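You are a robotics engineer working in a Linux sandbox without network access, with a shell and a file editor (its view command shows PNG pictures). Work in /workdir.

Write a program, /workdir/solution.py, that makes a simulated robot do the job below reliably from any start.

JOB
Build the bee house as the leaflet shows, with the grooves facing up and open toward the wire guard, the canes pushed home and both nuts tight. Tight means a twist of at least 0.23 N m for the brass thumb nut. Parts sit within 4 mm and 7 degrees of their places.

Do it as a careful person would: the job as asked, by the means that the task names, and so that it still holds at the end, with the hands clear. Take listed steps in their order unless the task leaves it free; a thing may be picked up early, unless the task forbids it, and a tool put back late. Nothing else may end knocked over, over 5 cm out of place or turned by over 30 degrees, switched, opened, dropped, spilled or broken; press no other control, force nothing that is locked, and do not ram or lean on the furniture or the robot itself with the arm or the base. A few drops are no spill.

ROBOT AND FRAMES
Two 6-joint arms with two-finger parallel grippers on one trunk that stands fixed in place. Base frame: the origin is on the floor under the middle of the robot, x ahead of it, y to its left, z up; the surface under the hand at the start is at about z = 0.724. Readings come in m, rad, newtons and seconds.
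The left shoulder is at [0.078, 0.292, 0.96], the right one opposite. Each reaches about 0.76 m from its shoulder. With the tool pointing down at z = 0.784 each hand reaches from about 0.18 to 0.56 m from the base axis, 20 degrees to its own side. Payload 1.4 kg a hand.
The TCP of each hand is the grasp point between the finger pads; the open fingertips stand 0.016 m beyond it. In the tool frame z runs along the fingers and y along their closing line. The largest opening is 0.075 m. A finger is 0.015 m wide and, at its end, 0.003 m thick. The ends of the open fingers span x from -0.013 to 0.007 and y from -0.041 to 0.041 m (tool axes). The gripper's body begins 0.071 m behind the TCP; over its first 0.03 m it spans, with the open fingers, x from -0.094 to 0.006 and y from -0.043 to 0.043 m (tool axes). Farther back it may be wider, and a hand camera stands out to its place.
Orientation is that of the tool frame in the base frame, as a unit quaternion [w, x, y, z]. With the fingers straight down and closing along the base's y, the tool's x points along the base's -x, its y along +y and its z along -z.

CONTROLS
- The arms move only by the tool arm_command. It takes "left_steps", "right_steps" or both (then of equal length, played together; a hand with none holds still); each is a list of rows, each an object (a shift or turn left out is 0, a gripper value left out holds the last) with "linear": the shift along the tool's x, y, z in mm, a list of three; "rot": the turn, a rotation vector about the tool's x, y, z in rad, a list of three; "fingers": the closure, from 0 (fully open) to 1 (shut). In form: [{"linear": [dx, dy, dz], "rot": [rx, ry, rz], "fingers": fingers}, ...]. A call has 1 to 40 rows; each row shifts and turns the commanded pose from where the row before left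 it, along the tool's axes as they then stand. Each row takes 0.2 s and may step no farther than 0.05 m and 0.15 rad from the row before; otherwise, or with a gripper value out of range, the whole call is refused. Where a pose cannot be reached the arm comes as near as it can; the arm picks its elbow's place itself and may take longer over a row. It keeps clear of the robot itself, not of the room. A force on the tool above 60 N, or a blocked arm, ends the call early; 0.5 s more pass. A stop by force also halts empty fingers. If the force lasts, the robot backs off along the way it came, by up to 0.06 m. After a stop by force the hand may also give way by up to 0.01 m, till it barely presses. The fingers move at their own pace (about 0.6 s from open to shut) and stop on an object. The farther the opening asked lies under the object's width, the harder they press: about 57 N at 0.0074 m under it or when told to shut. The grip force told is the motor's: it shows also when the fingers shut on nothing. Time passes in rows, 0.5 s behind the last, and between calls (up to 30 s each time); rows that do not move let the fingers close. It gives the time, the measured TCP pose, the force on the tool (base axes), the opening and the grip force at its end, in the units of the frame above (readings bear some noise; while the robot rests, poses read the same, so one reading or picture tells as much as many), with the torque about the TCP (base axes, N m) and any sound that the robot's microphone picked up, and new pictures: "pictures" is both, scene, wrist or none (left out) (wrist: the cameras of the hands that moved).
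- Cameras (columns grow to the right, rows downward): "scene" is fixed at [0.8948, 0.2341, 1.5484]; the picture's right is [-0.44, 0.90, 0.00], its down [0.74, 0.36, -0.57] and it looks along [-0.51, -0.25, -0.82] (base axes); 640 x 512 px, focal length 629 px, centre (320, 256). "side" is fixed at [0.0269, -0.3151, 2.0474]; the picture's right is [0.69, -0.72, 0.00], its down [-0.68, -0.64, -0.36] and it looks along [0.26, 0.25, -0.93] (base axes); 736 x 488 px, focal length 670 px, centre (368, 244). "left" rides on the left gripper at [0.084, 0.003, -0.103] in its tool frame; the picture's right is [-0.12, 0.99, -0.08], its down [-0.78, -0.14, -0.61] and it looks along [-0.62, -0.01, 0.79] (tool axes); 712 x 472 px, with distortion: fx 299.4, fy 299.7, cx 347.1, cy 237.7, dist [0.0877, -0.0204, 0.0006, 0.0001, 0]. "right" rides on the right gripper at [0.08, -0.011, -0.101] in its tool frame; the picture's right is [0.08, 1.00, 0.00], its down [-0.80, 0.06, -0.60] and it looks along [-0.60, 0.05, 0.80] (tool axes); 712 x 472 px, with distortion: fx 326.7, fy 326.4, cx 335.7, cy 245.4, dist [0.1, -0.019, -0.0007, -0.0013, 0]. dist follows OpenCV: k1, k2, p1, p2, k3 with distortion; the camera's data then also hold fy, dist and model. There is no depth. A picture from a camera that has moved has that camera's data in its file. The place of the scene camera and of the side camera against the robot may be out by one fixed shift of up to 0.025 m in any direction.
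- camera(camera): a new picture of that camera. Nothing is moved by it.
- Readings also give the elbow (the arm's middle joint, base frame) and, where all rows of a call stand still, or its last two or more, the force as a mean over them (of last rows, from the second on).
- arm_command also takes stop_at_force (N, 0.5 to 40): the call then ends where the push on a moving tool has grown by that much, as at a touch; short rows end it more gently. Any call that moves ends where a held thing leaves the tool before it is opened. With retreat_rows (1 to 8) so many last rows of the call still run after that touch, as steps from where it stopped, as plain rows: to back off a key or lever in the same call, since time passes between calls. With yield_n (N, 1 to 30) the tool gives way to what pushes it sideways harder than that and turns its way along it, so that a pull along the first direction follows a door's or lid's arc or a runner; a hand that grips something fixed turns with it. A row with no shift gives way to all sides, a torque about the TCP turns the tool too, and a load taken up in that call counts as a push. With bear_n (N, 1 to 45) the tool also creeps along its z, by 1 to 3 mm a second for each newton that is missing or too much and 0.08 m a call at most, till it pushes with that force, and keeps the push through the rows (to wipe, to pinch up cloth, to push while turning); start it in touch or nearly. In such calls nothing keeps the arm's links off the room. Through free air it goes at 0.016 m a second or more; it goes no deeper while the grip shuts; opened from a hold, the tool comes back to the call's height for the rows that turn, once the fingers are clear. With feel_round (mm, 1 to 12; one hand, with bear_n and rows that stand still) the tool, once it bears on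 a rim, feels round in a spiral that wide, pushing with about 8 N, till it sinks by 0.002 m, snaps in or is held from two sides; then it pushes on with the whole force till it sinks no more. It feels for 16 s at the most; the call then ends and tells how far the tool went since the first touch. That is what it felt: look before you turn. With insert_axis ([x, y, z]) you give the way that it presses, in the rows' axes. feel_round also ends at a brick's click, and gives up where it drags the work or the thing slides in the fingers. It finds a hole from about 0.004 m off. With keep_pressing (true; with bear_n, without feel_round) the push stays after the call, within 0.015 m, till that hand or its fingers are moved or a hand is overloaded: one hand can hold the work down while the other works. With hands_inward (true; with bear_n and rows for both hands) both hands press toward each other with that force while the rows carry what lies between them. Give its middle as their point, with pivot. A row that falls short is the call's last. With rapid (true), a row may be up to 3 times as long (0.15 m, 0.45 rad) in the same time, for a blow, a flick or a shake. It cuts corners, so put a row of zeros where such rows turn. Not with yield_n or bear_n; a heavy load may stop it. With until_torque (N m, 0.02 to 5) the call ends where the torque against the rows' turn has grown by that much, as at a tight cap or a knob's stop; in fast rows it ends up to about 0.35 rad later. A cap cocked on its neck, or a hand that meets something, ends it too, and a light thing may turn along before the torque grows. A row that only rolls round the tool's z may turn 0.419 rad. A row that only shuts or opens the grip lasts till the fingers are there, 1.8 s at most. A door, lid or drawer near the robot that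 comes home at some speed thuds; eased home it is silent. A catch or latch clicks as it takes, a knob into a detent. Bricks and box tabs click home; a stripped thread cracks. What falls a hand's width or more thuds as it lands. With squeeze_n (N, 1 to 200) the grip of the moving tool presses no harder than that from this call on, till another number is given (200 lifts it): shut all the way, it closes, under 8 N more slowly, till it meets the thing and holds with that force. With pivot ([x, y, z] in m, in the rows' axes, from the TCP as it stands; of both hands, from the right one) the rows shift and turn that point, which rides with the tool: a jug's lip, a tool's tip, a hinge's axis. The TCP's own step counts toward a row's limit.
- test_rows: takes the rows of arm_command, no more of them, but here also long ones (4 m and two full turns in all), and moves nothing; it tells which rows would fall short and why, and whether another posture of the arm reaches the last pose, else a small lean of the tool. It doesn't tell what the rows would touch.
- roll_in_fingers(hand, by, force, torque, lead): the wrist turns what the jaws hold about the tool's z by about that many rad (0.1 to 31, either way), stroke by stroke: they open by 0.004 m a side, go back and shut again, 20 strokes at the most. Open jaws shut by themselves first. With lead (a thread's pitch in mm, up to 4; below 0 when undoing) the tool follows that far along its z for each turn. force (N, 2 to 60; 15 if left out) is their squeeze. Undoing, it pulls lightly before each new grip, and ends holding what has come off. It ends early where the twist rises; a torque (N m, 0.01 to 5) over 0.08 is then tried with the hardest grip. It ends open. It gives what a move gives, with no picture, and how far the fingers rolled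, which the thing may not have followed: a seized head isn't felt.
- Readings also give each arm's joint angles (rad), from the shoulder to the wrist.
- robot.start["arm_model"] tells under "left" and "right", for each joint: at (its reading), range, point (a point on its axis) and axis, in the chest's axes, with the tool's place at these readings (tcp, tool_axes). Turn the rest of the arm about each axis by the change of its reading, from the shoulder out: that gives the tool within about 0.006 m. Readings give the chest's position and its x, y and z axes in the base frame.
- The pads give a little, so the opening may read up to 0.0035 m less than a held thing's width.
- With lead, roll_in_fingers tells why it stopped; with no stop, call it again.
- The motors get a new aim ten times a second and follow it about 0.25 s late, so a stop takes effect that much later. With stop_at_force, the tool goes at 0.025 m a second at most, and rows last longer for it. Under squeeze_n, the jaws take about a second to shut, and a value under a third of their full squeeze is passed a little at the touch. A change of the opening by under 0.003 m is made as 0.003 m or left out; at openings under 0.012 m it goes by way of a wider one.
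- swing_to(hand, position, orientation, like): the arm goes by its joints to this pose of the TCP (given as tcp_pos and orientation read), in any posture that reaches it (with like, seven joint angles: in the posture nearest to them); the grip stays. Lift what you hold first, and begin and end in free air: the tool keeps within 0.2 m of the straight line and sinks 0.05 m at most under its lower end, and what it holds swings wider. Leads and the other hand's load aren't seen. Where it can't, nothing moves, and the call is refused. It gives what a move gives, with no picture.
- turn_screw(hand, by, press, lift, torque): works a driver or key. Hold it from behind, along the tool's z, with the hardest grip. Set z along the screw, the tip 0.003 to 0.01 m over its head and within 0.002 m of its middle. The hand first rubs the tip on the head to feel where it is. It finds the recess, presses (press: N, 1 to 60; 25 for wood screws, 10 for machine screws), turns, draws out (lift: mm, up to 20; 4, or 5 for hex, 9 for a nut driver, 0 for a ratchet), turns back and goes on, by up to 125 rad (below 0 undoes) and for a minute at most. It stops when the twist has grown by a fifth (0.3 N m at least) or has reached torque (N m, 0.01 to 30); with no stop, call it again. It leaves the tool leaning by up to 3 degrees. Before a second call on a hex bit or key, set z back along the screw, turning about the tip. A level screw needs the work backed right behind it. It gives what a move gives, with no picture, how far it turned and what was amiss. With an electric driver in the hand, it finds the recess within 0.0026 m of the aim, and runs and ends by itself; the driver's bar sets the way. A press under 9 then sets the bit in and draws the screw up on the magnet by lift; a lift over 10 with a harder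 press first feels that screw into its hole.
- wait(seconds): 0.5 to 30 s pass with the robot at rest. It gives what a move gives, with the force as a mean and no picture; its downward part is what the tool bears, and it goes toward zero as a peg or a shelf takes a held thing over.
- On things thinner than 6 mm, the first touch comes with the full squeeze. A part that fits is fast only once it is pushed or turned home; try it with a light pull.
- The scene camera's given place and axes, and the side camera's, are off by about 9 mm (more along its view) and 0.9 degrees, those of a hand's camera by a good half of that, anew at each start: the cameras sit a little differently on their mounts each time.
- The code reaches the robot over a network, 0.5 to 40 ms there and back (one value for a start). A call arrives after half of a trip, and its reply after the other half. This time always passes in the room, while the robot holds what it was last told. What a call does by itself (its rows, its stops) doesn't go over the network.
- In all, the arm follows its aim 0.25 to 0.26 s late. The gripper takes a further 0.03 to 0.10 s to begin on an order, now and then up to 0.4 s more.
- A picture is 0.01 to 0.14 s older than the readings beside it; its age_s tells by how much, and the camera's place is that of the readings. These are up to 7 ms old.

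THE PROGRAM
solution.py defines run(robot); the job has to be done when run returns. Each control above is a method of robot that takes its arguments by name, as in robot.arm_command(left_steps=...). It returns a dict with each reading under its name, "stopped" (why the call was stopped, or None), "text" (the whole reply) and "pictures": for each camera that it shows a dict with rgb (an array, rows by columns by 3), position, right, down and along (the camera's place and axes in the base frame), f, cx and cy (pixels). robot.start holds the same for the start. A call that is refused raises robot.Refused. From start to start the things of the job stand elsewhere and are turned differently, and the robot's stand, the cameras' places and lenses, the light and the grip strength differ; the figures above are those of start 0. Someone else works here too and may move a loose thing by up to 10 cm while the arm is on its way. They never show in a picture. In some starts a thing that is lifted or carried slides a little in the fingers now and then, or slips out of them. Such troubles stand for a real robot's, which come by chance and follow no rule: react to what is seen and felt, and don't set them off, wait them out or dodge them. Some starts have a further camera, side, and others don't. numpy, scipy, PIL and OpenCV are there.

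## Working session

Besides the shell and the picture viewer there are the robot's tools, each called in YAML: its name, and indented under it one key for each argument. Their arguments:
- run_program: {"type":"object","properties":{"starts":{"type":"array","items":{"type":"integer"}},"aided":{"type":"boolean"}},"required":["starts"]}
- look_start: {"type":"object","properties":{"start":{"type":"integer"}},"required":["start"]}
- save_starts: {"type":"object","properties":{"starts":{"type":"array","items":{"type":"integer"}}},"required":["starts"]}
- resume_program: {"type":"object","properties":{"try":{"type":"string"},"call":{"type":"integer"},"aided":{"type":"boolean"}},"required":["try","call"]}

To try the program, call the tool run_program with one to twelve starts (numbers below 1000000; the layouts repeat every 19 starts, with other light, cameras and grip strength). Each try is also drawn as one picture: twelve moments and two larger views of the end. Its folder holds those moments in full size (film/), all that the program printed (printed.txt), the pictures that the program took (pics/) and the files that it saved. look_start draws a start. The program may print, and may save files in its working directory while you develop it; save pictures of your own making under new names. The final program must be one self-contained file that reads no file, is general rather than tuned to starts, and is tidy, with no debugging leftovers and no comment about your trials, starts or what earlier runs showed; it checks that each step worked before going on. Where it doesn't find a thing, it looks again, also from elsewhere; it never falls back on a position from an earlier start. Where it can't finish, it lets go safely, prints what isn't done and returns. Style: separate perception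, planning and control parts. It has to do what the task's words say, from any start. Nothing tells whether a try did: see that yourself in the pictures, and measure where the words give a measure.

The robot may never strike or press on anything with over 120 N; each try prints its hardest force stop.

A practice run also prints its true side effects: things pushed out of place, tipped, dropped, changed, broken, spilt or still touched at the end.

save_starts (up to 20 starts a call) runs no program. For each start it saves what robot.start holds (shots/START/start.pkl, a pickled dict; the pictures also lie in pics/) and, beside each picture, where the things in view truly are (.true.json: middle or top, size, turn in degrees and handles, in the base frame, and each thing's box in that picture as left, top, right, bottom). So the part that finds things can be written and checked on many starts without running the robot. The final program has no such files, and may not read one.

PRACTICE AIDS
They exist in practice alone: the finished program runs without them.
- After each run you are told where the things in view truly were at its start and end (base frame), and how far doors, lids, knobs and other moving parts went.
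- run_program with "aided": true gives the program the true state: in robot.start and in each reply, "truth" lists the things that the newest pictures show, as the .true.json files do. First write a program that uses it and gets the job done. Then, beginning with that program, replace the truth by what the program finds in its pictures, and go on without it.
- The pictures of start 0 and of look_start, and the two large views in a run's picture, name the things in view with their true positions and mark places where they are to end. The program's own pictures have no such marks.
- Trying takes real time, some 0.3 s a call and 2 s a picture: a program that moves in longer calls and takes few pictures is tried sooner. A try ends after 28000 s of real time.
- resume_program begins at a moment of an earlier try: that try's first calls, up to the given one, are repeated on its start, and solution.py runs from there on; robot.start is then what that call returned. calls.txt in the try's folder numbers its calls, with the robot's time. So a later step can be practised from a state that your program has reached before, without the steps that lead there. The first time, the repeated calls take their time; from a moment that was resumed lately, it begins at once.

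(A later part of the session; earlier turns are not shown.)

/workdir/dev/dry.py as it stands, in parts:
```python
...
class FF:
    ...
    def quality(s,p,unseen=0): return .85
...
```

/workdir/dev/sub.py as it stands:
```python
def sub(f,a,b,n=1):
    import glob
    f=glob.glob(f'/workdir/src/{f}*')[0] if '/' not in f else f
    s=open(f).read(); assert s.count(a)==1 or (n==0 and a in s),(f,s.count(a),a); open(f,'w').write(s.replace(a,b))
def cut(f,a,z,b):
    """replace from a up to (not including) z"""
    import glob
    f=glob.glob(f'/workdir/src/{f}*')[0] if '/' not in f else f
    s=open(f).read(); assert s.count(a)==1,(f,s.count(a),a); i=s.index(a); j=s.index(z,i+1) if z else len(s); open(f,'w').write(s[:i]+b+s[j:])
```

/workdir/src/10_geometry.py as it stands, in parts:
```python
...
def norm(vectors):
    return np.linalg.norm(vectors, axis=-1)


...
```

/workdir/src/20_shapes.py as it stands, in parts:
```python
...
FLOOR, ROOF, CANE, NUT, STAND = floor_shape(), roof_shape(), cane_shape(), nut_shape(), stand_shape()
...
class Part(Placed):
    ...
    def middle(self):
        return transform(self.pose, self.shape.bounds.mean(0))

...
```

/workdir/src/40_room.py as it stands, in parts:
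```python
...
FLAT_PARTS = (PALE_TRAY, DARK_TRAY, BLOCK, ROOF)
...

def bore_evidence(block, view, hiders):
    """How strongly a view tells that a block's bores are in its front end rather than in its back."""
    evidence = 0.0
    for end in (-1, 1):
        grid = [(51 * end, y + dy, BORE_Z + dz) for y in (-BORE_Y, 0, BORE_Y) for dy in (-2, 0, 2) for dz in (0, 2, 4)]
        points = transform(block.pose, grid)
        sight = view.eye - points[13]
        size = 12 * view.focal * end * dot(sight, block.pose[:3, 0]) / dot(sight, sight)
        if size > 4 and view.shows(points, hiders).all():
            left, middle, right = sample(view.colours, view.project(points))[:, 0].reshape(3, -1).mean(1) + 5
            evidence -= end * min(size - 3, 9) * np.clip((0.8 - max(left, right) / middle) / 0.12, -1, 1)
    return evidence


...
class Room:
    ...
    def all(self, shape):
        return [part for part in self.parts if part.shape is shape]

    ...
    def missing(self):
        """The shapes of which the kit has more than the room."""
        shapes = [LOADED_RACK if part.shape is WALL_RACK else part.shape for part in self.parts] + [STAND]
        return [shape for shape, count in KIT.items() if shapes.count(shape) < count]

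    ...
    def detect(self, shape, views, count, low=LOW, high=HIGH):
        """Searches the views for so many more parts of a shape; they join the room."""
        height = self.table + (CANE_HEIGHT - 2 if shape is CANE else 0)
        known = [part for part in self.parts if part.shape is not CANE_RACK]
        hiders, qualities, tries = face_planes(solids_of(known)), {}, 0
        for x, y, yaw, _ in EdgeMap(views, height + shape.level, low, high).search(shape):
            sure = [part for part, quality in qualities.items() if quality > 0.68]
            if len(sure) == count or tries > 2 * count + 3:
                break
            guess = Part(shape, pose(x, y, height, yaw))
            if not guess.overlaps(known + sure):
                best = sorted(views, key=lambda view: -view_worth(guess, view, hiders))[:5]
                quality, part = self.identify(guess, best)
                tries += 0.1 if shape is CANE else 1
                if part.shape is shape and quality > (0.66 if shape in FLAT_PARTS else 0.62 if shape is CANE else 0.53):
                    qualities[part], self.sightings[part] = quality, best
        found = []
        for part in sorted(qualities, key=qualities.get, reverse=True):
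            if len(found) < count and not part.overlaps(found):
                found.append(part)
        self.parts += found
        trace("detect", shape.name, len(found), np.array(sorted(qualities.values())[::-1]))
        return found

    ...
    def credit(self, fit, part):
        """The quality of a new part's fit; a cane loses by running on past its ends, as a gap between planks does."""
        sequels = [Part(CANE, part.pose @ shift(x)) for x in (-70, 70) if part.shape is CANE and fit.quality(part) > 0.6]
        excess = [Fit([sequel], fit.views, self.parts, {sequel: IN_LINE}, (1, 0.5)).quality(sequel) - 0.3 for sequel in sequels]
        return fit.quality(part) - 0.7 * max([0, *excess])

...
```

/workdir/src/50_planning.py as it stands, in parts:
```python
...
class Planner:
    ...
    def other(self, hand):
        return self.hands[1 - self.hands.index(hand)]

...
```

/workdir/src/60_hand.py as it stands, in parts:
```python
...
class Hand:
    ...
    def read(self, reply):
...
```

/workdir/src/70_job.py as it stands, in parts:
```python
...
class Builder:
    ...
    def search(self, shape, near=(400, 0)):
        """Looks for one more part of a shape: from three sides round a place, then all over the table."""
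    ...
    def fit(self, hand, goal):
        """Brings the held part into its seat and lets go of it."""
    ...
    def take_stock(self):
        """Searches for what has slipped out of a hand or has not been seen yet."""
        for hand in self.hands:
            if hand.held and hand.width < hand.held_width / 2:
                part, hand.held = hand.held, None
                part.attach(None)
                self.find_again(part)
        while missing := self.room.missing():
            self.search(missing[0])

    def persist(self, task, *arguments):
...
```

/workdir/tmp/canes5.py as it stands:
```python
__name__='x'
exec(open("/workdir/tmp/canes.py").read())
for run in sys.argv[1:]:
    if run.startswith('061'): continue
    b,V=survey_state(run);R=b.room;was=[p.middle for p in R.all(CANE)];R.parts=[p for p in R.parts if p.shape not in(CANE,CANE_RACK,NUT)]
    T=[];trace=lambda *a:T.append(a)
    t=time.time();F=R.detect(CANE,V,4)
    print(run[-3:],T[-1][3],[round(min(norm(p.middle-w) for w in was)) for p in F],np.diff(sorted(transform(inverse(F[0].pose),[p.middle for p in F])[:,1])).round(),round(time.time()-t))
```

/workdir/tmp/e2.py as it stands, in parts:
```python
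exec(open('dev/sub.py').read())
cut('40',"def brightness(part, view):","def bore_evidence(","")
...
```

View /workdir/tmp/a.png

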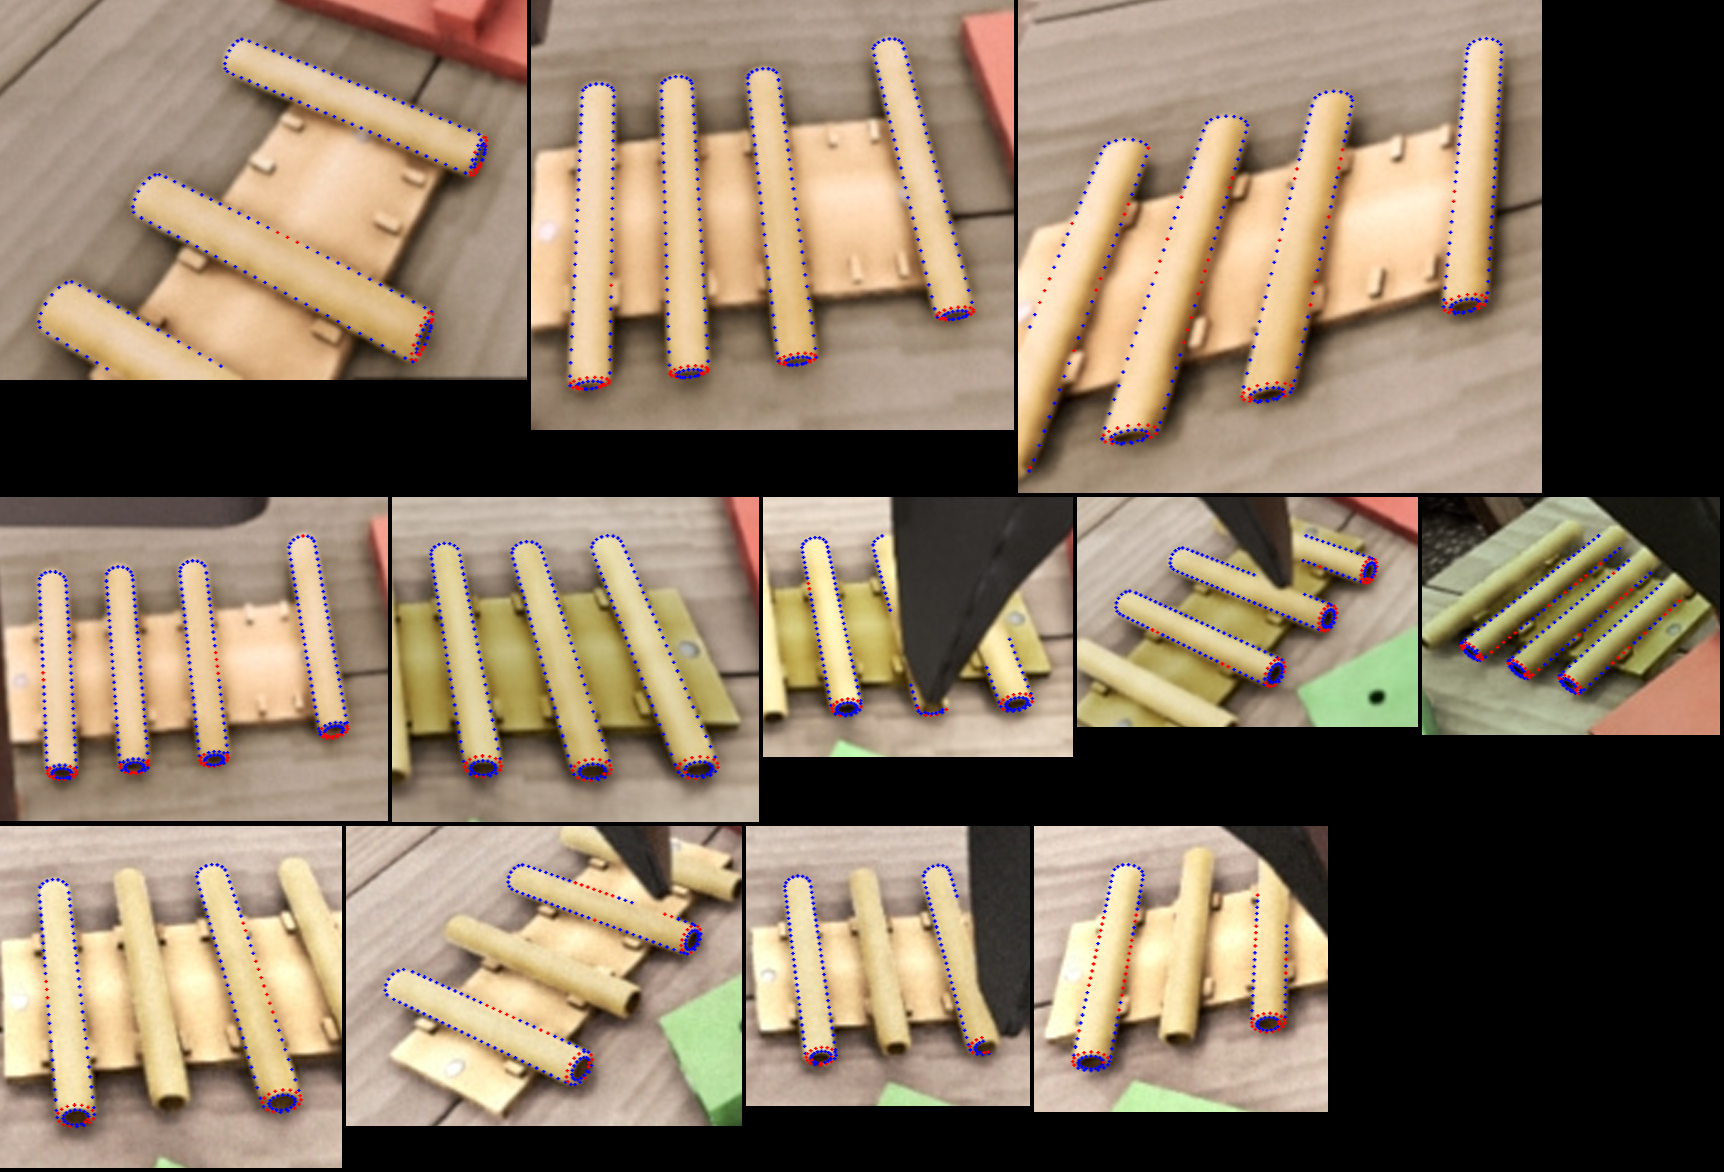

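```bash
cd /workdir && cat > tmp/e3.py <<'E'
exec(open('dev/sub.py').read())
sub('40',"""                if part.shape is shape and quality > (0.66 if shape in FLAT_PARTS else 0.62 if shape is CANE else 0.53):
""","""                if part.shape is shape and quality > least_quality(part, [*qualities, *self.all(shape)]):
""")
sub('40',"def bore_evidence(",'''def least_quality(part, alike):
    """The quality of fit at which a new part counts as seen; canes come in a row, so a lone one needs more."""
    lone = part.shape is CANE and all(norm(other.middle - part.middle) > 75 for other in alike)
    return 0.66 if part.shape in FLAT_PARTS else 0.62 if lone else 0.53


def bore_evidence(''')
sub('40',"if part.shape is CANE and fit.quality(part) > 0.6]","if part.shape is CANE and fit.quality(part) > 0.5]")
sub('70',"            self.search(missing[0])\n","            self.search(missing[0], *(part.middle[:2] for part in self.room.all(missing[0])[:1]))\n")
E
python3 tmp/e3.py
export OMP_NUM_THREADS=1 OPENBLAS_NUM_THREADS=1; (ls runs/*/state8.pkl | sed 's/runs.//;s/.state8.pkl//' | tail -67 | xargs -P2 -n4 timeout 560 ./py tmp/canes5.py) 2>&1 | sort -n > tmp/o.txt; wc -l tmp/o.txt; grep -v "\[[0-2], [0-2], [0-2], [0-2]\]" tmp/o.txt | cut -c1-200| head -30; cat dev/e19.py
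```

```text
66 tmp/o.txt
112 [0.81 0.79 0.79 0.75] [30, 0, 0, 0] [30. 34. 31.] 3
170 [0.83 0.75 0.74 0.68] [0, 0, 0, 30] [52. 34. 30.] 3
177 [0.74 0.72 0.72 0.7 ] [0, 0, 0, 30] [31. 34. 30.] 3
188 [0.78 0.78 0.76 0.75] [0, 34, 30, 0] [30. 34. 31.] 2
def main(robot):
    b=resumed(robot,('069_start180',78),('069_start178',93),('069_start174',201),('067_start169',272),('067_start166',358))
    goals=next(filter(None,b.steps));Builder.PATIENCE=4
    try:
        b.persist(b.advance,goals);print('done')
    except Exception as e: print('Stopped',e);trace("Traceback", _tb.format_exc(-3))
```

```bash
cd /workdir && sed -n '/^class Planner/,$p' src/50_planning.py
```

```text
class Planner:
    """Chooses hands, grasps, resting places, viewpoints and paths from what is known of the room."""

    REGRASP, ARM_BERTH = 7.0, 28.0

    def __init__(self, room, hands):
        self.room, self.hands = room, hands
        self.chance, self.setbacks = np.random.default_rng(0), 0
        self.ground = ConvexHull(np.concatenate([part.edges["point"][:, :2] for part in room.parts])).equations
        self.homes = {hand: self.home(hand) for hand in hands}

    def home(self, hand):
        """A pose at which a hand is clear of the room and out of the other hand's way."""
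        x, y, z, tilt = np.array(list(itertools.product((170, 230, 290), (200, 270, 340), (990, 1060), (-30, -15, 0)))).T
        tools = pose(x, -hand.arm.sign * y, z, tilt=tilt) @ DOWN
        gap = gaps(arm_solids(hand.arm, hand.arm.joints(tools), tools, OPEN), self.obstacles(), 40.0)
        return tools[np.argmin(risks(hand.arm, tools, OPEN, self.obstacles()) + (x - y) / 60 - gap / 5)]

    def obstacles(self, *left_out):
        table = corners((100, -900, 600), (1200, 900, self.room.table - 5))
        return np.concatenate([solids_of(self.room.parts, *left_out), self.room.clutter, BODY_SOLIDS, [table]])

    def inland(self, points):
        """How far points lie within the ground on which the parts were found, which is surely table."""
        return -(points[..., :2] @ self.ground[:, :2].T + self.ground[:, 2]).max(-1)

    def taking(self, hand, part, frames, tools, skew=0):
        """The risk of each grasp for the part lying at each of these poses."""
        grips = frames[..., None, :, :] @ tools
        opening, obstacles = opening_for(part, skew), self.obstacles(part)
        result = risks(hand.arm, grips, opening, obstacles)
        free = np.isfinite(result)
        result[free] = np.maximum(result[free], risks(hand.arm, shift(z=40) @ grips[free], opening, obstacles))
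        return result + 8 * sum(norm(transform(tools - failed, (-20, 0, -30))) < 15 for failed in part.failed_grasps)

    def takings(self, part, frames, tools, skew=0):
        return np.array([self.taking(hand, part, frames, tools, skew) for hand in self.hands])

    def fitting(self, hand, part, goal, tools):
        """The risk of each grasp for fitting the part, for each of its alike turns."""
        floor, = self.room.all(FLOOR)
        distances = np.array([goal.clear, (goal.clear + goal.slack) / 2, goal.slack, goal.slack / 2, 0])
        frames = floor.pose @ goal.at(distances)[:, None] @ alike_turns(goal.shape)
        width = GRASPS[goal.shape].width + (0 if goal.shape in WALLS else 7)
        risk = risks(hand.arm, frames[:, :, None] @ tools, width, self.obstacles(part))
        result = np.maximum(risk[:2].max(0), (risk[0] + risk[2]) * 0.7) + np.minimum(risk[3:], 3).mean(0) * 0.4
        return np.where((goal.shape is NUT) & (tools[:, 2, 2] > -0.992), np.inf, result)

    def free_spots(self, part, faces=(0,), count=90):
        """Some poses at which a part can rest on the table, well apart from the others."""
        x, y, yaw = self.chance.uniform((200, -420, 0), (560, 420, 360), (4000, 3)).T
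        rests = np.array(part.shape.rests)[np.resize(faces, len(x))]
        frames = pose(x, y, self.room.table - part.shape.bounds[0, 2], yaw) @ rests
        solids = placed(frames, part.shape.solids[:1])
        free = (self.inland(solids).min((1, 2)) > -12) & (self.inland(frames[:, :3, 3]) > 20) & (part.shape not in WALLS)
        free[free] = gaps(solids[free], self.obstacles(part)[:-1]) > 11
        order = np.argsort(np.abs(y[free]) * self.chance.random(free.sum()) ** 2)
        return frames[free][order[:count]]

    def free_slots(self):
        rack, = self.room.all(WALL_RACK)
        taken = np.array([wall.local[1, 3] for wall in self.room.parts if wall.parent is rack])
        return np.array([rack.pose @ pose(0, y, RACK_BOTTOM, yaw) for y in RACK_SLOTS for yaw in (0, 180)
                         if (np.abs(taken - y) > 10).all()])

    def stopovers(self, part, goal):
        """Resting places for a change of grasp, the cost of each grasp there, and the cost from there to the goal."""
        grasps, spots = GRASPS[part.shape], self.free_spots(part)
        there = self.takings(part, spots, grasps.tools).swapaxes(0, 1)
        final = np.array([self.fitting(hand, part, goal, grasps.tools).min(0) for hand in self.hands])
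        onward = (there + final + grasps.costs).min((1, 2)) + self.REGRASP
        by_another = (there + onward[:, None, None]).min(0, initial=np.inf)
        return spots, there, np.minimum(onward, (there + by_another + grasps.costs).min((1, 2)) + self.REGRASP)

    def righting(self, part):
        """The next move (hand, grasp, spot) of a fallen part on its way onto an end and from there upright, or None."""
        spots, onward = self.free_spots(part), np.zeros(1)
        for faces in [ENDS] + [[part.face]] * (part.face not in ENDS):
            tools, targets, spots = grasps_on(part.shape, faces[0]).tools, spots, self.free_spots(part, faces)
            turned, moved = self.takings(part, targets, tools) + onward[:, None], self.takings(part, spots, tools)
            onward = (moved + turned.min(1, keepdims=True, initial=np.inf)).min((0, 2)) + self.REGRASP
        frames, there = part.pose @ alike_turns(part.shape), np.concatenate([turned, moved + onward[:, None]], 1)
        costs = self.takings(part, frames, tools)[:, :, None] + there[:, None]
        if costs.min(initial=np.inf) == np.inf:
            return None
        side, turn, spot, number = np.unravel_index(costs.argmin(), costs.shape)
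        trace("righting", part.shape.name, part.face, costs.min(), spot < len(targets))
        part.pose = frames[turn]
        return self.hands[side], tools[number], np.concatenate([targets, spots])[spot]

    def choose(self, goals):
        """The cheapest next move toward one of the goals: (cost, part, hand, grasp).

        A part that has fallen on the house comes first; setbacks vary the choice.
        """
        options = []
        for goal in goals:
            grasps = GRASPS[goal.shape]
            for part in self.room.loose(goal.shape):
                first = self.takings(part, part.pose, grasps.tools)
                first += self.setbacks * self.chance.random(first.shape) - 50 * part.overlaps(self.room.all(FLOOR))
                final = np.array([self.fitting(hand, part, goal, grasps.tools).min(0) for hand in self.hands])
                options.append([first + grasps.costs + final, first + grasps.costs, goal, part])
        if not options:
            raise Setback(f"a {goals[0].shape.name} is missing")
        for option in sorted(options, key=lambda option: option[1].min()):
            direct, first, goal, part = option
            if min(other[0].min() for other in options) > first.min() + self.REGRASP + 3:
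                _, there, onward = self.stopovers(part, goal)
                option[0] = np.minimum(direct, first + (there + onward[:, None, None]).min(0, initial=np.inf))
        costs, _, _, part = min(options, key=lambda option: option[0].min())
        side, number = np.unravel_index(costs.argmin(), costs.shape)
        return costs.min(), part, self.hands[side], GRASPS[part.shape].tools[number]

    def destination(self, hand, goals):
        """The goal that suits the part in a hand best, and where to put it down first for a new grasp or a closer look."""
        part, grasp = hand.held, inverse(hand.held.local)[None]
        doubt = 50 * (part.shape is BLOCK and part.direction_proof < 6 - self.setbacks / 2)
        options = [(self.fitting(hand, part, goal, grasp).min() + doubt + 4 * self.setbacks * self.chance.random(), goal, None)
                   for goal in goals if goal.shape is part.shape]
        for _, goal, _ in list(options):
            if min(option[0] for option in options) > self.REGRASP:
                spots, _, onward = self.stopovers(part, goal)
                costs = self.taking(hand, part, spots, grasp)[:, 0] + np.minimum(onward, 100)
                options += [(cost, goal, spot) for cost, spot in zip(costs, spots)]
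        cost, goal, spot = min(options, key=lambda option: option[0])
        if cost == np.inf:
            raise Setback(f"the {part.shape.name} can neither be fitted nor put down")
        return goal, spot

    def resting_place(self, hand):
        spots = self.free_slots() if hand.held.shape in WALLS else self.free_spots(hand.held)
        costs = self.taking(hand, hand.held, spots, inverse(hand.held.local)[None])
        if costs.min(initial=np.inf) == np.inf:
            raise Setback(f"there is no room to put the {hand.held.shape.name} down")
        return spots[costs.argmin()]

    def release_distance(self, hand, goal):
        """How near to its seat a hand can bring its part and still open without jolting the house."""
        floor, = self.room.all(FLOOR)
        distances = np.arange(goal.slack + 1.0)
        tools = floor.pose @ goal.at(distances) @ inverse(hand.held.local)
        solids = arm_solids(hand.arm, hand.arm.joints(tools), tools, GRASPS[goal.shape].width + 7)
        free = gaps(solids, self.obstacles(hand.held)) > (4.5 if goal.shape in WALLS else 2)
        return distances[free].min(initial=goal.slack)

    def skewed_grasp(self, part):
        """The best grasp askew, which turns a flat part as the fingers shut: (cost, hand, grasp, skew)."""
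        grasps, options = GRASPS[part.shape], []
        for skew in (-28, -21, -14, 14, 21, 28):
            turns = swivel(grasps.tools, skew)
            gap = gaps(placed(part.pose @ turns, part.shape.solids), self.obstacles(part)[:-1])
            costs = self.takings(part, part.pose, turns @ grasps.tools, skew) + grasps.costs + 6 * np.exp(-gap / 3)
            side, number = np.unravel_index(costs.argmin(), costs.shape)
            options.append((costs.min() + abs(skew) / 14, self.hands[side], turns[number] @ grasps.tools[number], skew))
        return min(options, key=lambda option: option[0])

    def shove(self, part):
        """How to push a flat part to where it is easier to take: (cost, hand, tool pose behind it, its run-up, shift)."""
        grasps, obstacles, options = GRASPS[part.shape], self.obstacles(part), []
        yaw, tilt, back = np.array(list(itertools.product(range(0, 360, 15), range(-30, 51, 10), (16, 24)))).T
        distances, awkward = np.arange(0, 170, 15), (np.abs(tilt) + back) / 40 + np.abs(np.cos(np.radians(yaw)))
        level = pose(*part.middle[:2], self.room.table, coordinates(part.pose)[3])
        heights = max(part.middle[2] - self.room.table - 7, 5) + np.abs(tilt) / 9
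        for side, slant in itertools.product(range(4), (-12, 0, 12)):
            frame = level @ pose(yaw=90 * side)
            depth = -transform(inverse(frame), part.solids)[..., 0].min()
            heading = rotate(frame @ pose(yaw=slant), X)
            moves = shift(*np.outer(heading, distances))
            tools = frame @ pose(-depth - back, -(depth + back) * np.radians(slant), heights, yaw, tilt) @ DOWN @ shift(z=-16)
            gap, inland = gaps(placed(moves, part.solids), obstacles[:-1]), self.inland(transform(moves, part.middle))
            least_gap = min(gap[0] - 1, 6) if gap[0] > 1 else gap[0] - 5
            moves = moves[np.logical_and.accumulate((gap > least_gap) & (inland > min(inland[0] - 1, 30)))]
            ends = moves @ level @ shift(*-part.shape.bounds.mean(0)[:2])
            there = (self.takings(part, ends, grasps.tools) + grasps.costs).min((0, 2))
            for hand in self.hands:
                first = risks(hand.arm, shift(z=np.array([[0], [40]])) @ tools, 0, self.obstacles()).max(0)
                along = np.maximum.accumulate(np.maximum(risks(hand.arm, moves[:, None] @ tools, 0, obstacles), first))
                costs = along + awkward + (there + distances[:len(moves)] / 60)[:, None]
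                last, number = np.unravel_index(costs.argmin(), costs.shape)
                run_up = gaps(placed(tools[[number]], gripper_solids(0)), part.solids, 40.0)[0]
                options.append((costs.min(), hand, inverse(part.pose) @ tools[number], shift(*run_up * heading), moves[last]))
        return min(options, key=lambda option: option[0])

    def push(self, part, goal):
        """A hand that can push a part home, and the pose of its shut fingers in the part's frame."""
        low, high = part.shape.bounds
        if part.shape is CANE:
            lean, yaw, tilt = np.array(list(itertools.product((15, 25), (-90, 90), (0, 20, 40)))).T
            tools, costs = pose(low[0] - 1, 0, -4, tilt=lean) @ pose(yaw=yaw, tilt=tilt), lean / 10
        else:
            x, yaw, tilt = np.array(list(itertools.product((0, -38, 38), range(0, 360, 30), (0, 15, 30)))).T
            tools, costs = pose(x, 0, high[2] + tilt / 15, yaw, tilt), np.abs(x) / 15 + tilt / 20
        tools = tools @ DOWN @ shift(z=-16)
        frames = self.room.all(FLOOR)[0].pose @ goal.at(np.array([0, goal.slack + 10]))[:, None]
        risk = np.array([risks(hand.arm, frames @ tools, 0, self.obstacles(part)).max(0) for hand in self.hands])
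        side, number = np.unravel_index((risk + costs).argmin(), risk.shape)
        if risk[side, number] == np.inf:
            raise Setback(f"the {part.shape.name} cannot be pushed home")
        return self.hands[side], tools[number]

    def floor_path(self, place):
        """Poses along which the floor can slide past the other things to near a work place, and where they end."""
        floor, = self.room.all(FLOOR)
        start = coordinates(floor.pose)[[0, 1, 3]]
        misses = self.chance.normal(size=(500, 3)) * self.chance.random((500, 1)) * 1.5
        ends = place + misses @ WORK_SPREAD
        vias = start + self.chance.uniform((-220, -70, -25), (0, 70, 25), (500, 3)) * self.chance.random((500, 1)) ** 0.3
        vias[:100] = start
        turned = np.where(self.chance.random((500, 1)) < 0.5, vias, np.c_[vias[:, :2], ends[:, 2]])
        legs = [np.linspace(a, b, 12, axis=1) for a, b in itertools.pairwise([start + 0 * vias, vias, turned, ends])]
        ways = np.concatenate(legs, 1)
        frames = pose(ways[..., 0], ways[..., 1], floor.pose[2, 3], ways[..., 2])
        others = self.obstacles(*self.room.family(floor))[:-1]
        outline = corners(FLOOR.bounds[0], (*FLOOR.bounds[1, :2], DECK))[None]
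        gap = gaps(placed(frames.reshape(-1, 4, 4), outline), others).reshape(ways.shape[:2])
        costs = (np.exp(-gap / 4).mean(1) * 10 + np.exp(-gap.min(1) / 3) * 3 + np.maximum(55 - self.inland(ways).min(1), 0) / 3
                 + norm(misses) ** 2 + norm(np.diff(ways, axis=1)).sum(1) / 80)
        trace("floor path", costs.min(), ways[costs.argmin(), [0, 11, 23, 35]], gap[costs.argmin()].min())
        return frames[costs.argmin()], ends[costs.argmin()]

    def clearing(self, part):
        """A move (hand, grasp, spot) for a part that the house would hem in at its work place; None if none helps."""
        grasps, clutter = GRASPS[part.shape], self.room.clutter
        now = self.takings(part, part.pose, grasps.tools)
        house = transform(shift(*WORK_PLACES[SHORT_WALL][:2], self.room.table), corners((-95, -125, 0), (125, 125, 140)))
        self.room.clutter = np.concatenate([clutter, [house]])
        spots = np.r_[[part.pose], self.free_spots(part)]
        costs = now[:, None] + self.takings(part, spots, grasps.tools) + self.REGRASP * (np.arange(len(spots)) > 0)[:, None]
        self.room.clutter = clutter
        side, spot, number = np.unravel_index(costs.argmin(), costs.shape)
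        trace("clearing", spot, costs.min())
        return (self.hands[side], grasps.tools[number], spots[spot]) if spot else None

    def stroke(self, frames):
        """The hand and the grasp that can take the floor farthest along some poses, and how many of them."""
        floor, = self.room.all(FLOOR)
        grasps = GRASPS[FLOOR]
        risk = np.array([risks(hand.arm, floor.pose @ grasps.tools, grasps.opening, self.obstacles())
                         for hand in self.hands])
        others = self.obstacles(*self.room.family(floor))
        along = np.array([risks(hand.arm, frames[:, None] @ grasps.tools, grasps.opening, others) for hand in self.hands])
        costs = np.maximum.accumulate(along, 1) + (risk + grasps.costs)[:, None] - 0.6 * np.arange(len(frames))[:, None]
        side, last, number = np.unravel_index(costs.argmin(), costs.shape)
        if not np.isfinite(costs.min()):
            raise Setback("the house is out of reach")
        return self.hands[side], grasps.tools[number], last + 1

    def sweep(self, nut):
        """The hand that can turn a nut farthest in one stroke, and its poses relative to the nut's foot."""
        tools = pose(yaw=np.arange(192, -193, -8)) @ shift(z=28) @ DOWN
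        strokes = []
        for hand in self.hands:
            grips = shift(*nut.pose[:3, 3]) @ tools
            risk = risks(hand.arm, grips, GRASPS[NUT].opening, self.obstacles(*self.room.family(nut.parent)))
            elbow_bent = hand.arm.joints(grips)[:, 2] > 0.6
            strokes += [(hand, tools[run]) for run in ndimage.find_objects(ndimage.label(elbow_bent & (risk < 4.5))[0])]
        hand, tools = max(strokes, key=lambda stroke: len(stroke[1]), default=(None, []))
        if len(tools) < 4:
            raise Setback("no hand has room to turn the nut")
        return hand, tools

    def route(self, hand, tool, width):
        return Router(self, hand, max(width, hand.width)).way(hand.arm.tool(hand.joints), tool)

    def other(self, hand):
        return self.hands[1 - self.hands.index(hand)]

    def berth(self, hand, solids):
        """How much farther than the robot demands some solids of a hand are from the other arm."""
        return gaps(solids, self.other(hand).solids, self.ARM_BERTH + 45) - self.ARM_BERTH

    def viewpoints(self, hand, point, parts, height):
        """Tool poses above some height from which a hand's camera sees these parts round a point, the best first."""
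        other, camera = self.other(hand), hand.arm.mount()
        yaw, tilt, reach = np.array(list(itertools.product(range(-140, 141, 20), (-30, -15, 0, 15, 30, 45),
                                                           (170, 230, 300, 400))), float).T
        turn = pose(yaw=yaw, tilt=tilt) @ DOWN
        tools = shift(*point) @ turn @ shift(*-transform(camera, np.outer(reach, unit(Z - 0.3 * Y))).T)
        joints = hand.arm.joints(tools)
        free = (hand.arm.margin(joints) > 0.12) & (tools[:, 2, 3] > self.room.table + height)
        free &= self.inland(tools[:, :3, 3]) > -70
        solids = arm_solids(hand.arm, joints[free], tools[free], OPEN, hand.load)
        free[free] = ((np.minimum(gaps(solids, self.obstacles(hand.held), 30.0), self.berth(hand, solids)) >= 30)
                      & (self.berth(hand, solids + 70 * Z) > 5))
        view = copy.copy(hand.view)
        view.other_arm = face_planes(other.solids)
        hiders = [face_planes(solids_of(self.room.parts, part)) for part in parts]

        def worth(tool):
            view.pose = tool @ camera
            return np.prod([view_worth(part, view, planes) + 1 for part, planes in zip(parts, hiders)])

        return sorted(tools[free], key=worth, reverse=True)
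```

```bash
cd /workdir && sed -i "s/b=resumed(robot,/b=resumed(robot,('075_start186',155),/" dev/e19.py && ./mk e19 && sed -n '154,158p' runs/075_start186/calls.txt | cut -c1-120
```

```text
2540 solution.py
154 464.7 s arm_command
155 467.2 s arm_command
156 472.2 s arm_command
157 474.1 s arm_command
158 475.0 s arm_command
```

resume_program:
  try: "075_start186"
  call: 155

```text
start 186: the program ran to its end; ended at 514 s after 15 calls; force stops 0; side effects: none; picture: runs/076_start186/film.png
truly, at the start (base frame, m): bee house floor middle [0.473, -0.116, 0.787], turned -90.0 degrees; pale nest tray middle [0.265, -0.339, 0.732], turned -49.0 degrees; pale nest tray middle [0.22, -0.144, 0.732], turned 132.0 degrees; pale nest tray middle [0.305, 0.065, 0.732], turned -79.0 degrees; dark nest tray middle [0.273, 0.322, 0.732], turned -72.0 degrees; dark nest tray middle [0.202, -0.492, 0.732], turned -127.0 degrees; dark nest tray middle [0.32, -0.208, 0.732], turned 8.0 degrees; cane block middle [0.299, 0.191, 0.736], turned -163.0 degrees; cane block middle [0.259, -0.007, 0.736], turned -89.0 degrees; bamboo cane middle [0.5, 0.293, 0.736], turned -96.0 degrees; bamboo cane middle [0.506, 0.261, 0.736], turned -95.0 degrees; bamboo cane middle [0.482, 0.232, 0.736], turned -96.0 degrees; bamboo cane middle [0.49, 0.197, 0.736], turned -96.0 degrees; short wall middle [0.438, -0.253, 0.775], turned -6.0 degrees; long wall middle [0.435, -0.281, 0.775], turned -6.0 degrees; short wall middle [0.432, -0.309, 0.775], turned -6.0 degrees
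truly, at the end (base frame, m): bee house floor middle [0.42, -0.119, 0.787], turned -99.0 degrees; pale nest tray middle [0.429, -0.085, 0.79], turned -99.0 degrees; pale nest tray middle [0.429, -0.085, 0.758], turned -98.0 degrees; pale nest tray middle [0.429, -0.086, 0.774], turned -99.0 degrees; dark nest tray middle [0.418, -0.153, 0.774], turned -98.0 degrees; dark nest tray middle [0.419, -0.154, 0.79], turned -97.0 degrees; dark nest tray middle [0.418, -0.154, 0.758], turned -98.0 degrees; cane block middle [0.43, -0.086, 0.81], turned -99.0 degrees; cane block middle [0.418, -0.154, 0.81], turned -97.0 degrees; bamboo cane middle [0.5, 0.293, 0.736], turned -96.0 degrees; bamboo cane middle [0.506, 0.261, 0.736], turned -95.0 degrees; bamboo cane middle [0.426, -0.073, 0.81], turned -99.0 degrees; bamboo cane middle [0.49, 0.197, 0.736], turned -96.0 degrees; short wall middle [0.438, -0.253, 0.775], turned -6.0 degrees; long wall middle [0.435, -0.281, 0.775], turned -6.0 degrees; short wall middle [0.432, -0.309, 0.775], turned -6.0 degrees
done
real 71 in calls 67 calls 16
```

```bash
cd /workdir && ./tr 076_start186 | grep -v "worth\|trim" | cut -c1-150 | head -30; cat tmp/d178.py; ./tr 072_start178 | grep -v "worth\|trim" | cut -c1-150 | head -40
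```

```text
0 resumed 075_start186 155
0 PLAN cane left 0.88 [487.5 219.7 172.7] [45.1 180.0 20.0]
1     look l [0.19 0.18 0.35] *cane:0.82/78 roof:0.83/368 nuut:0.76/61 cane:0.75/76 cane:0.72/54
2    at grip [0.90 -1.1 0.65]
3    width 10.60
6     look l [0.76 -0.07 0.11] *cane:0.60/37 *flor:0.84/198 roof:0.77/294 wird:0.78/140 loll:0.75/106
6    hover [-1.3 -1.4 0.04 -0.15 0.66 -0.00] grasp [-46.2 0.42 10.2 0.05 18.9 -0.05]
8     look l [-0.11 -0.72 0.26] *cane:0.70/28 *flor:0.88/257 roof:0.77/322 wird:0.73/146 loll:0.73/115
8    fed 0 -0.11 [0.00 -0.55 -0.15] [-0.90 0.50 0.70]
9    release 40 40.17 [0.00 0.18 0.59] [-1.1 1.6 -0.10]
11     look l [-0.08 -0.28 -0.16] *flor:0.86/349 *cane:0.77/49 roof:0.83/373 cack:0.80/113 wird:0.69/176
11    placed 0.77 [-42.2 0.34 0.57 0.22 0.51 0.00]
13     look r [-0.18 0.02 1.4] *flor:0.86/149 *cane:0.73/49 roof:0.79/257 cack:0.84/117 cack:0.75/22
13    placed 0.73 [-42.2 -0.16 0.28 -0.03 0.22 0.00]
14     look r [-1.3 0.95 0.66] *flor:0.85/125 cack:0.88/149 cack:0.83/40 roof:0.78/144 paay:0.43/12
14    pushed [-0.96 1.7 -2.4] [-3.1 0.20 0.80]
15     look r [0.28 -0.38 0.18] *flor:0.85/150 *cane:0.48/25 cack:0.87/150 roof:0.77/172 cack:0.78/40
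15    placed 0.48 [0.84 0.17 0.10 -0.29 0.63 0.00]
exec(open('dev/lib.py').read())
b=loadb('runs/069_start178/state93.pkl');R=b.room
part=[h.held for h in b.hands if h.held][0];near=part.middle[:2];R.parts.remove(part);V=[];shape=part.shape
for n in (1,2,3): v=view_at('072_start178',n,b);R.observe([v],{});V.append(v)
true=Part(shape,pose(444.05,-71.,750.16,-173.02,-0.86,-40.98))
f=Fit([true],V,R.parts,{true:TUMBLED},(3,2,1,.5));print(f.quality(true),coordinates(true.pose),R.vacant(true.middle),near)
VERBOSE=True
R.detect_fallen(shape,V,near-140,near+140,[],True)
0 resumed 069_start178 93
1     look r [-1.9 1.7 -0.68] flor:0.82/350 daay:0.93/282 wird:0.81/109 loll:0.83/71 wack:0.81/95
2     look r [0.15 0.85 0.02] flor:0.85/309 daay:0.92/272 wird:0.85/144 loll:0.85/134 shll:0.84/109
3     look r [-1.5 1.0 -0.59] flor:0.72/194 daay:0.91/165 loll:0.80/104 wird:0.82/107 shll:0.44/81
3 detect dark tray 0 []
4     look l [0.68 0.20 -0.51] flor:0.87/431 daay:0.85/247 paay:0.88/192 cack:0.88/139 roof:0.86/78
4 detect dark tray 0 []
5     look r [-0.49 1.2 -0.23] flor:0.86/232 daay:0.94/224 cack:0.90/137 paay:0.87/177 paay:0.90/162
5 detect dark tray 0 []
6     look r [0.48 1.7 0.10] daay:0.93/212 wird:0.72/107 loll:0.89/71 flor:0.90/103 shll:0.86/61
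6 detect dark tray 0 []
7     look l [0.87 -1.1 -0.63] flor:0.86/325 daay:0.86/276 paay:0.82/139 paay:0.82/157 cack:0.90/136
7 detect dark tray 0 []
8     look l [0.35 -2.5 -0.81] flor:0.75/356 daay:0.48/232 paay:0.86/181 roof:0.81/113 loll:0.81/102
8 detect dark tray 0 []
9     look r [0.56 1.0 0.06] flor:0.82/294 daay:0.84/196 wack:0.88/122 wird:0.82/104 cack:0.91/104
9 detect dark tray 0 []
10     look r [0.03 0.77 -0.82] flor:0.75/221 cack:0.90/135 daay:0.66/145 wird:0.76/88 paay:0.80/108
10 detect dark tray 0 []
11     look r [-0.12 0.71 -0.21] wird:0.73/54 shll:0.76/25
11 detect dark tray 0 []
12     look l [-0.35 -0.44 -1.3] roof:0.85/382 flor:0.79/323 paay:0.74/226 daay:0.55/206 paay:0.91/171
12 detect dark tray 0 []
13     look l [0.24 -1.7 -1.3] roof:0.88/329 paay:0.81/225 flor:0.74/162 cane:0.82/76 cack:0.85/97
13 detect dark tray 0 []
14     look r [-0.40 -0.04 -0.10] lend:0.82/24
14 detect dark tray 0 []
15     look l [-0.91 0.28 -2.1] cane:0.88/61 cane:0.83/60 nuut:0.79/62 cane:0.80/25
15 detect dark tray 0 []
16     look l [-0.12 -0.75 -1.2] cane:0.83/75 cane:0.83/73 nuut:0.79/55 nuut:0.79/57 cane:0.81/32
16 detect dark tray 0 []
16 SETBACK no dark tray is to be seen
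16 PLAN dark tray right -49.08 [446.0 -42.4 5.4] [-4.5 -0.00 30.0]
17     look r [0.02 0.83 1.5] *daay:0.14/341 wird:0.69/47 loll:0.73/44 flor:0.71/32 shll:0.27/22
18     look r [0.62 0.67 0.52] *daay:0.14/345 loll:0.73/44 wird:0.69/47 flor:0.70/32 shll:0.23/27
19     look r [-1.2 2.2 -0.47] flor:0.85/402 daay:0.94/276 wird:0.83/106 paay:0.94/154 cack:0.88/141
20     look r [0.41 -0.20 -0.46] flor:0.85/481 daay:0.86/200 paay:0.78/148 roof:0.84/148 wack:0.77/131
21     look r [-1.2 1.9 -1.2] flor:0.81/271 daay:0.94/247 wird:0.78/126 shll:0.79/58 loll:0.91/86
21 detect dark tray 0 []
22     look l [0.98 -0.25 -0.79] flor:0.87/418 paay:0.86/188 daay:0.88/198 roof:0.87/87 cack:0.91/149
```

```bash
cd /workdir && ./tr 073_start166 | grep -v "worth\|trim" | cut -c1-150 | sed -n '1,60p'; for r in 05 06 075; do ./sm $r; done | grep -o "N[lr]\(([0-9]*)\)\? f[0-9]*" | sed 's/.* //' | sort | uniq -c
```

```text
0 resumed 067_start166 358
0 righting nut 1 9.18 False
2     look l [-1.9 0.11 0.56] *nuut:0.67/57 nuut:0.84/57 flor:0.68/48
3    at grip [-0.79 -1.7 -0.65]
4    width 21.40
6     look l [0.04 -0.43 -0.45] *nuut:0.81/51 nuut:0.57/15
9     look l [0.41 -0.31 -0.38] *nuut:0.78/56 nuut:0.65/25
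9 righting nut 2 0.59 True
10     look l [0.40 0.47 0.33] *nuut:0.77/59
11    at grip [0.54 1.5 -0.56]
12    width 21.40
14     look l [-2.3 -0.63 0.38] *nuut:0.83/39 flor:0.76/82 wird:0.76/42 shll:0.77/33 nuut:0.62/23
17     look l [-2.5 -0.22 0.70] *nuut:0.85/39 flor:0.75/94 wird:0.71/48 shll:0.78/36 nuut:0.32/32
17 PLAN nut left 0.31 [269.0 200.3 -121.9] [0.00 60.0 0.00]
18     look l [-0.31 1.6 0.10] *nuut:0.81/60 flor:0.44/41 wird:0.47/38 shll:0.31/25
19    at grip [1.7 -1.5 0.86]
20    width 21.40
23     look l [-1.4 0.23 -0.21] r [0.36 -0.36 1.2] *nuut:0.77/81 *flor:0.85/83 nuut:0.80/87 roof:0.86/570 wack:0.77/77
23    hover [0.87 1.5 -2.1 0.11 -0.57 -0.21] grasp [-1.0 -1.3 28.8 60.1 -0.26 -0.38]
25     look l [-0.78 0.04 0.08] r [1.4 -0.78 1.0] *nuut:0.78/83 *flor:0.84/82 roof:0.85/577 nuut:0.79/87 wack:0.90/77
25    before [-1.4 0.79 -1.8 0.04 -0.16 0.23]
27    fed 0 6.61 [-0.69 0.21 0.00] [1.4 0.40 4.6]
30     look l [-0.54 0.14 -0.16] r [1.3 -0.64 0.90] *nuut:0.79/83 *flor:0.84/84 roof:0.86/571 nuut:0.79/87 wack:0.90/74
30    before [0.25 0.14 0.32 -0.09 0.03 0.12]
32    fed 1 6.54 [-0.41 -1.0 0.00] [0.30 0.90 2.9]
35    fed 2 5.86 [1.0 -0.75 0.00] [0.90 0.60 -0.80]
38    fed 3 6.85 [0.23 -1.1 0.00] [1.2 -0.90 4.0]
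41     look l [-0.71 0.46 0.27] r [1.2 -0.50 0.86] *nuut:0.82/81 *flor:0.84/82 roof:0.85/572 nuut:0.79/87 wack:0.90/76
41    before [-1.0 0.99 -0.23 -0.07 -0.04 0.09]
43    fed 4 7.17 [-0.67 -1.6 0.00] [-0.10 -1.1 2.4]
46    fed 5 6.85 [0.63 -2.1 0.00] [0.90 0.10 4.0]
49    fed 6 6.42 [0.43 0.34 0.00] [0.70 0.50 0.50]
52     look l [-0.65 0.43 -0.04] r [1.2 -0.57 0.96] *nuut:0.82/81 *flor:0.85/82 roof:0.86/579 nuut:0.78/87 wack:0.91/78
52    before [-0.06 -0.06 -0.24 -0.07 0.11 -0.21]
54    fed 7 6.68 [0.10 -2.2 0.00] [1.6 -1.7 1.7]
57    fed 8 6.87 [1.6 -2.2 0.00] [2.4 -1.5 0.60]
60    fed 9 6.03 [0.07 -0.14 0.00] [0.50 -0.80 0.40]
63     look l [-0.48 0.45 -0.01] r [1.0 -0.59 0.92] *nuut:0.82/80 *flor:0.84/83 roof:0.86/579 nuut:0.80/87 wack:0.89/78
63    before [-0.19 -0.50 1.3 -0.23 0.11 -0.18]
65    fed 10 6.67 [0.95 -2.4 0.00] [0.80 -0.90 4.5]
68    fed 11 6.91 [0.78 -0.05 0.00] [0.70 0.50 1.9]
71    fed 12 6.71 [-0.90 -1.6 0.00] [-0.40 -0.20 -0.80]
74     look l [-1.5 -0.86 0.05] r [1.6 -0.19 1.0] *nuut:0.84/82 *flor:0.86/82 roof:0.87/571 nuut:0.79/87 wack:0.89/77
74    before [-0.53 -1.9 0.95 -0.20 -0.13 -0.01]
76    fed 13 7.15 [3.8 -0.89 0.00] [0.40 -0.20 1.8]
79    fed 14 6.63 [-2.1 0.67 0.00] [-0.40 0.50 1.6]
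82    fed 15 1.22 [-0.18 -0.57 0.00] [2.1 -0.50 1.6]
83    release -0.50 0.24 [1.1 0.68 0.00] [2.2 -1.9 0.00]
86     look l [-1.6 -0.76 -0.46] r [1.7 -0.10 0.94] *flor:0.85/73 *nuut:0.81/105 roof:0.86/560 nuut:0.79/87 wack:0.88/72
86    placed 0.81 [0.40 0.47 -0.30 0.01 -0.41 -0.46]
     59 f1
     23 f2
      7 f3
      2 f4
      1 f5
      2 f6
      3 f7
```

```bash
cd /workdir && ./mk full && mkdir -p bak && cp -r src bak/src_0905
```

```text
2535 solution.py
```

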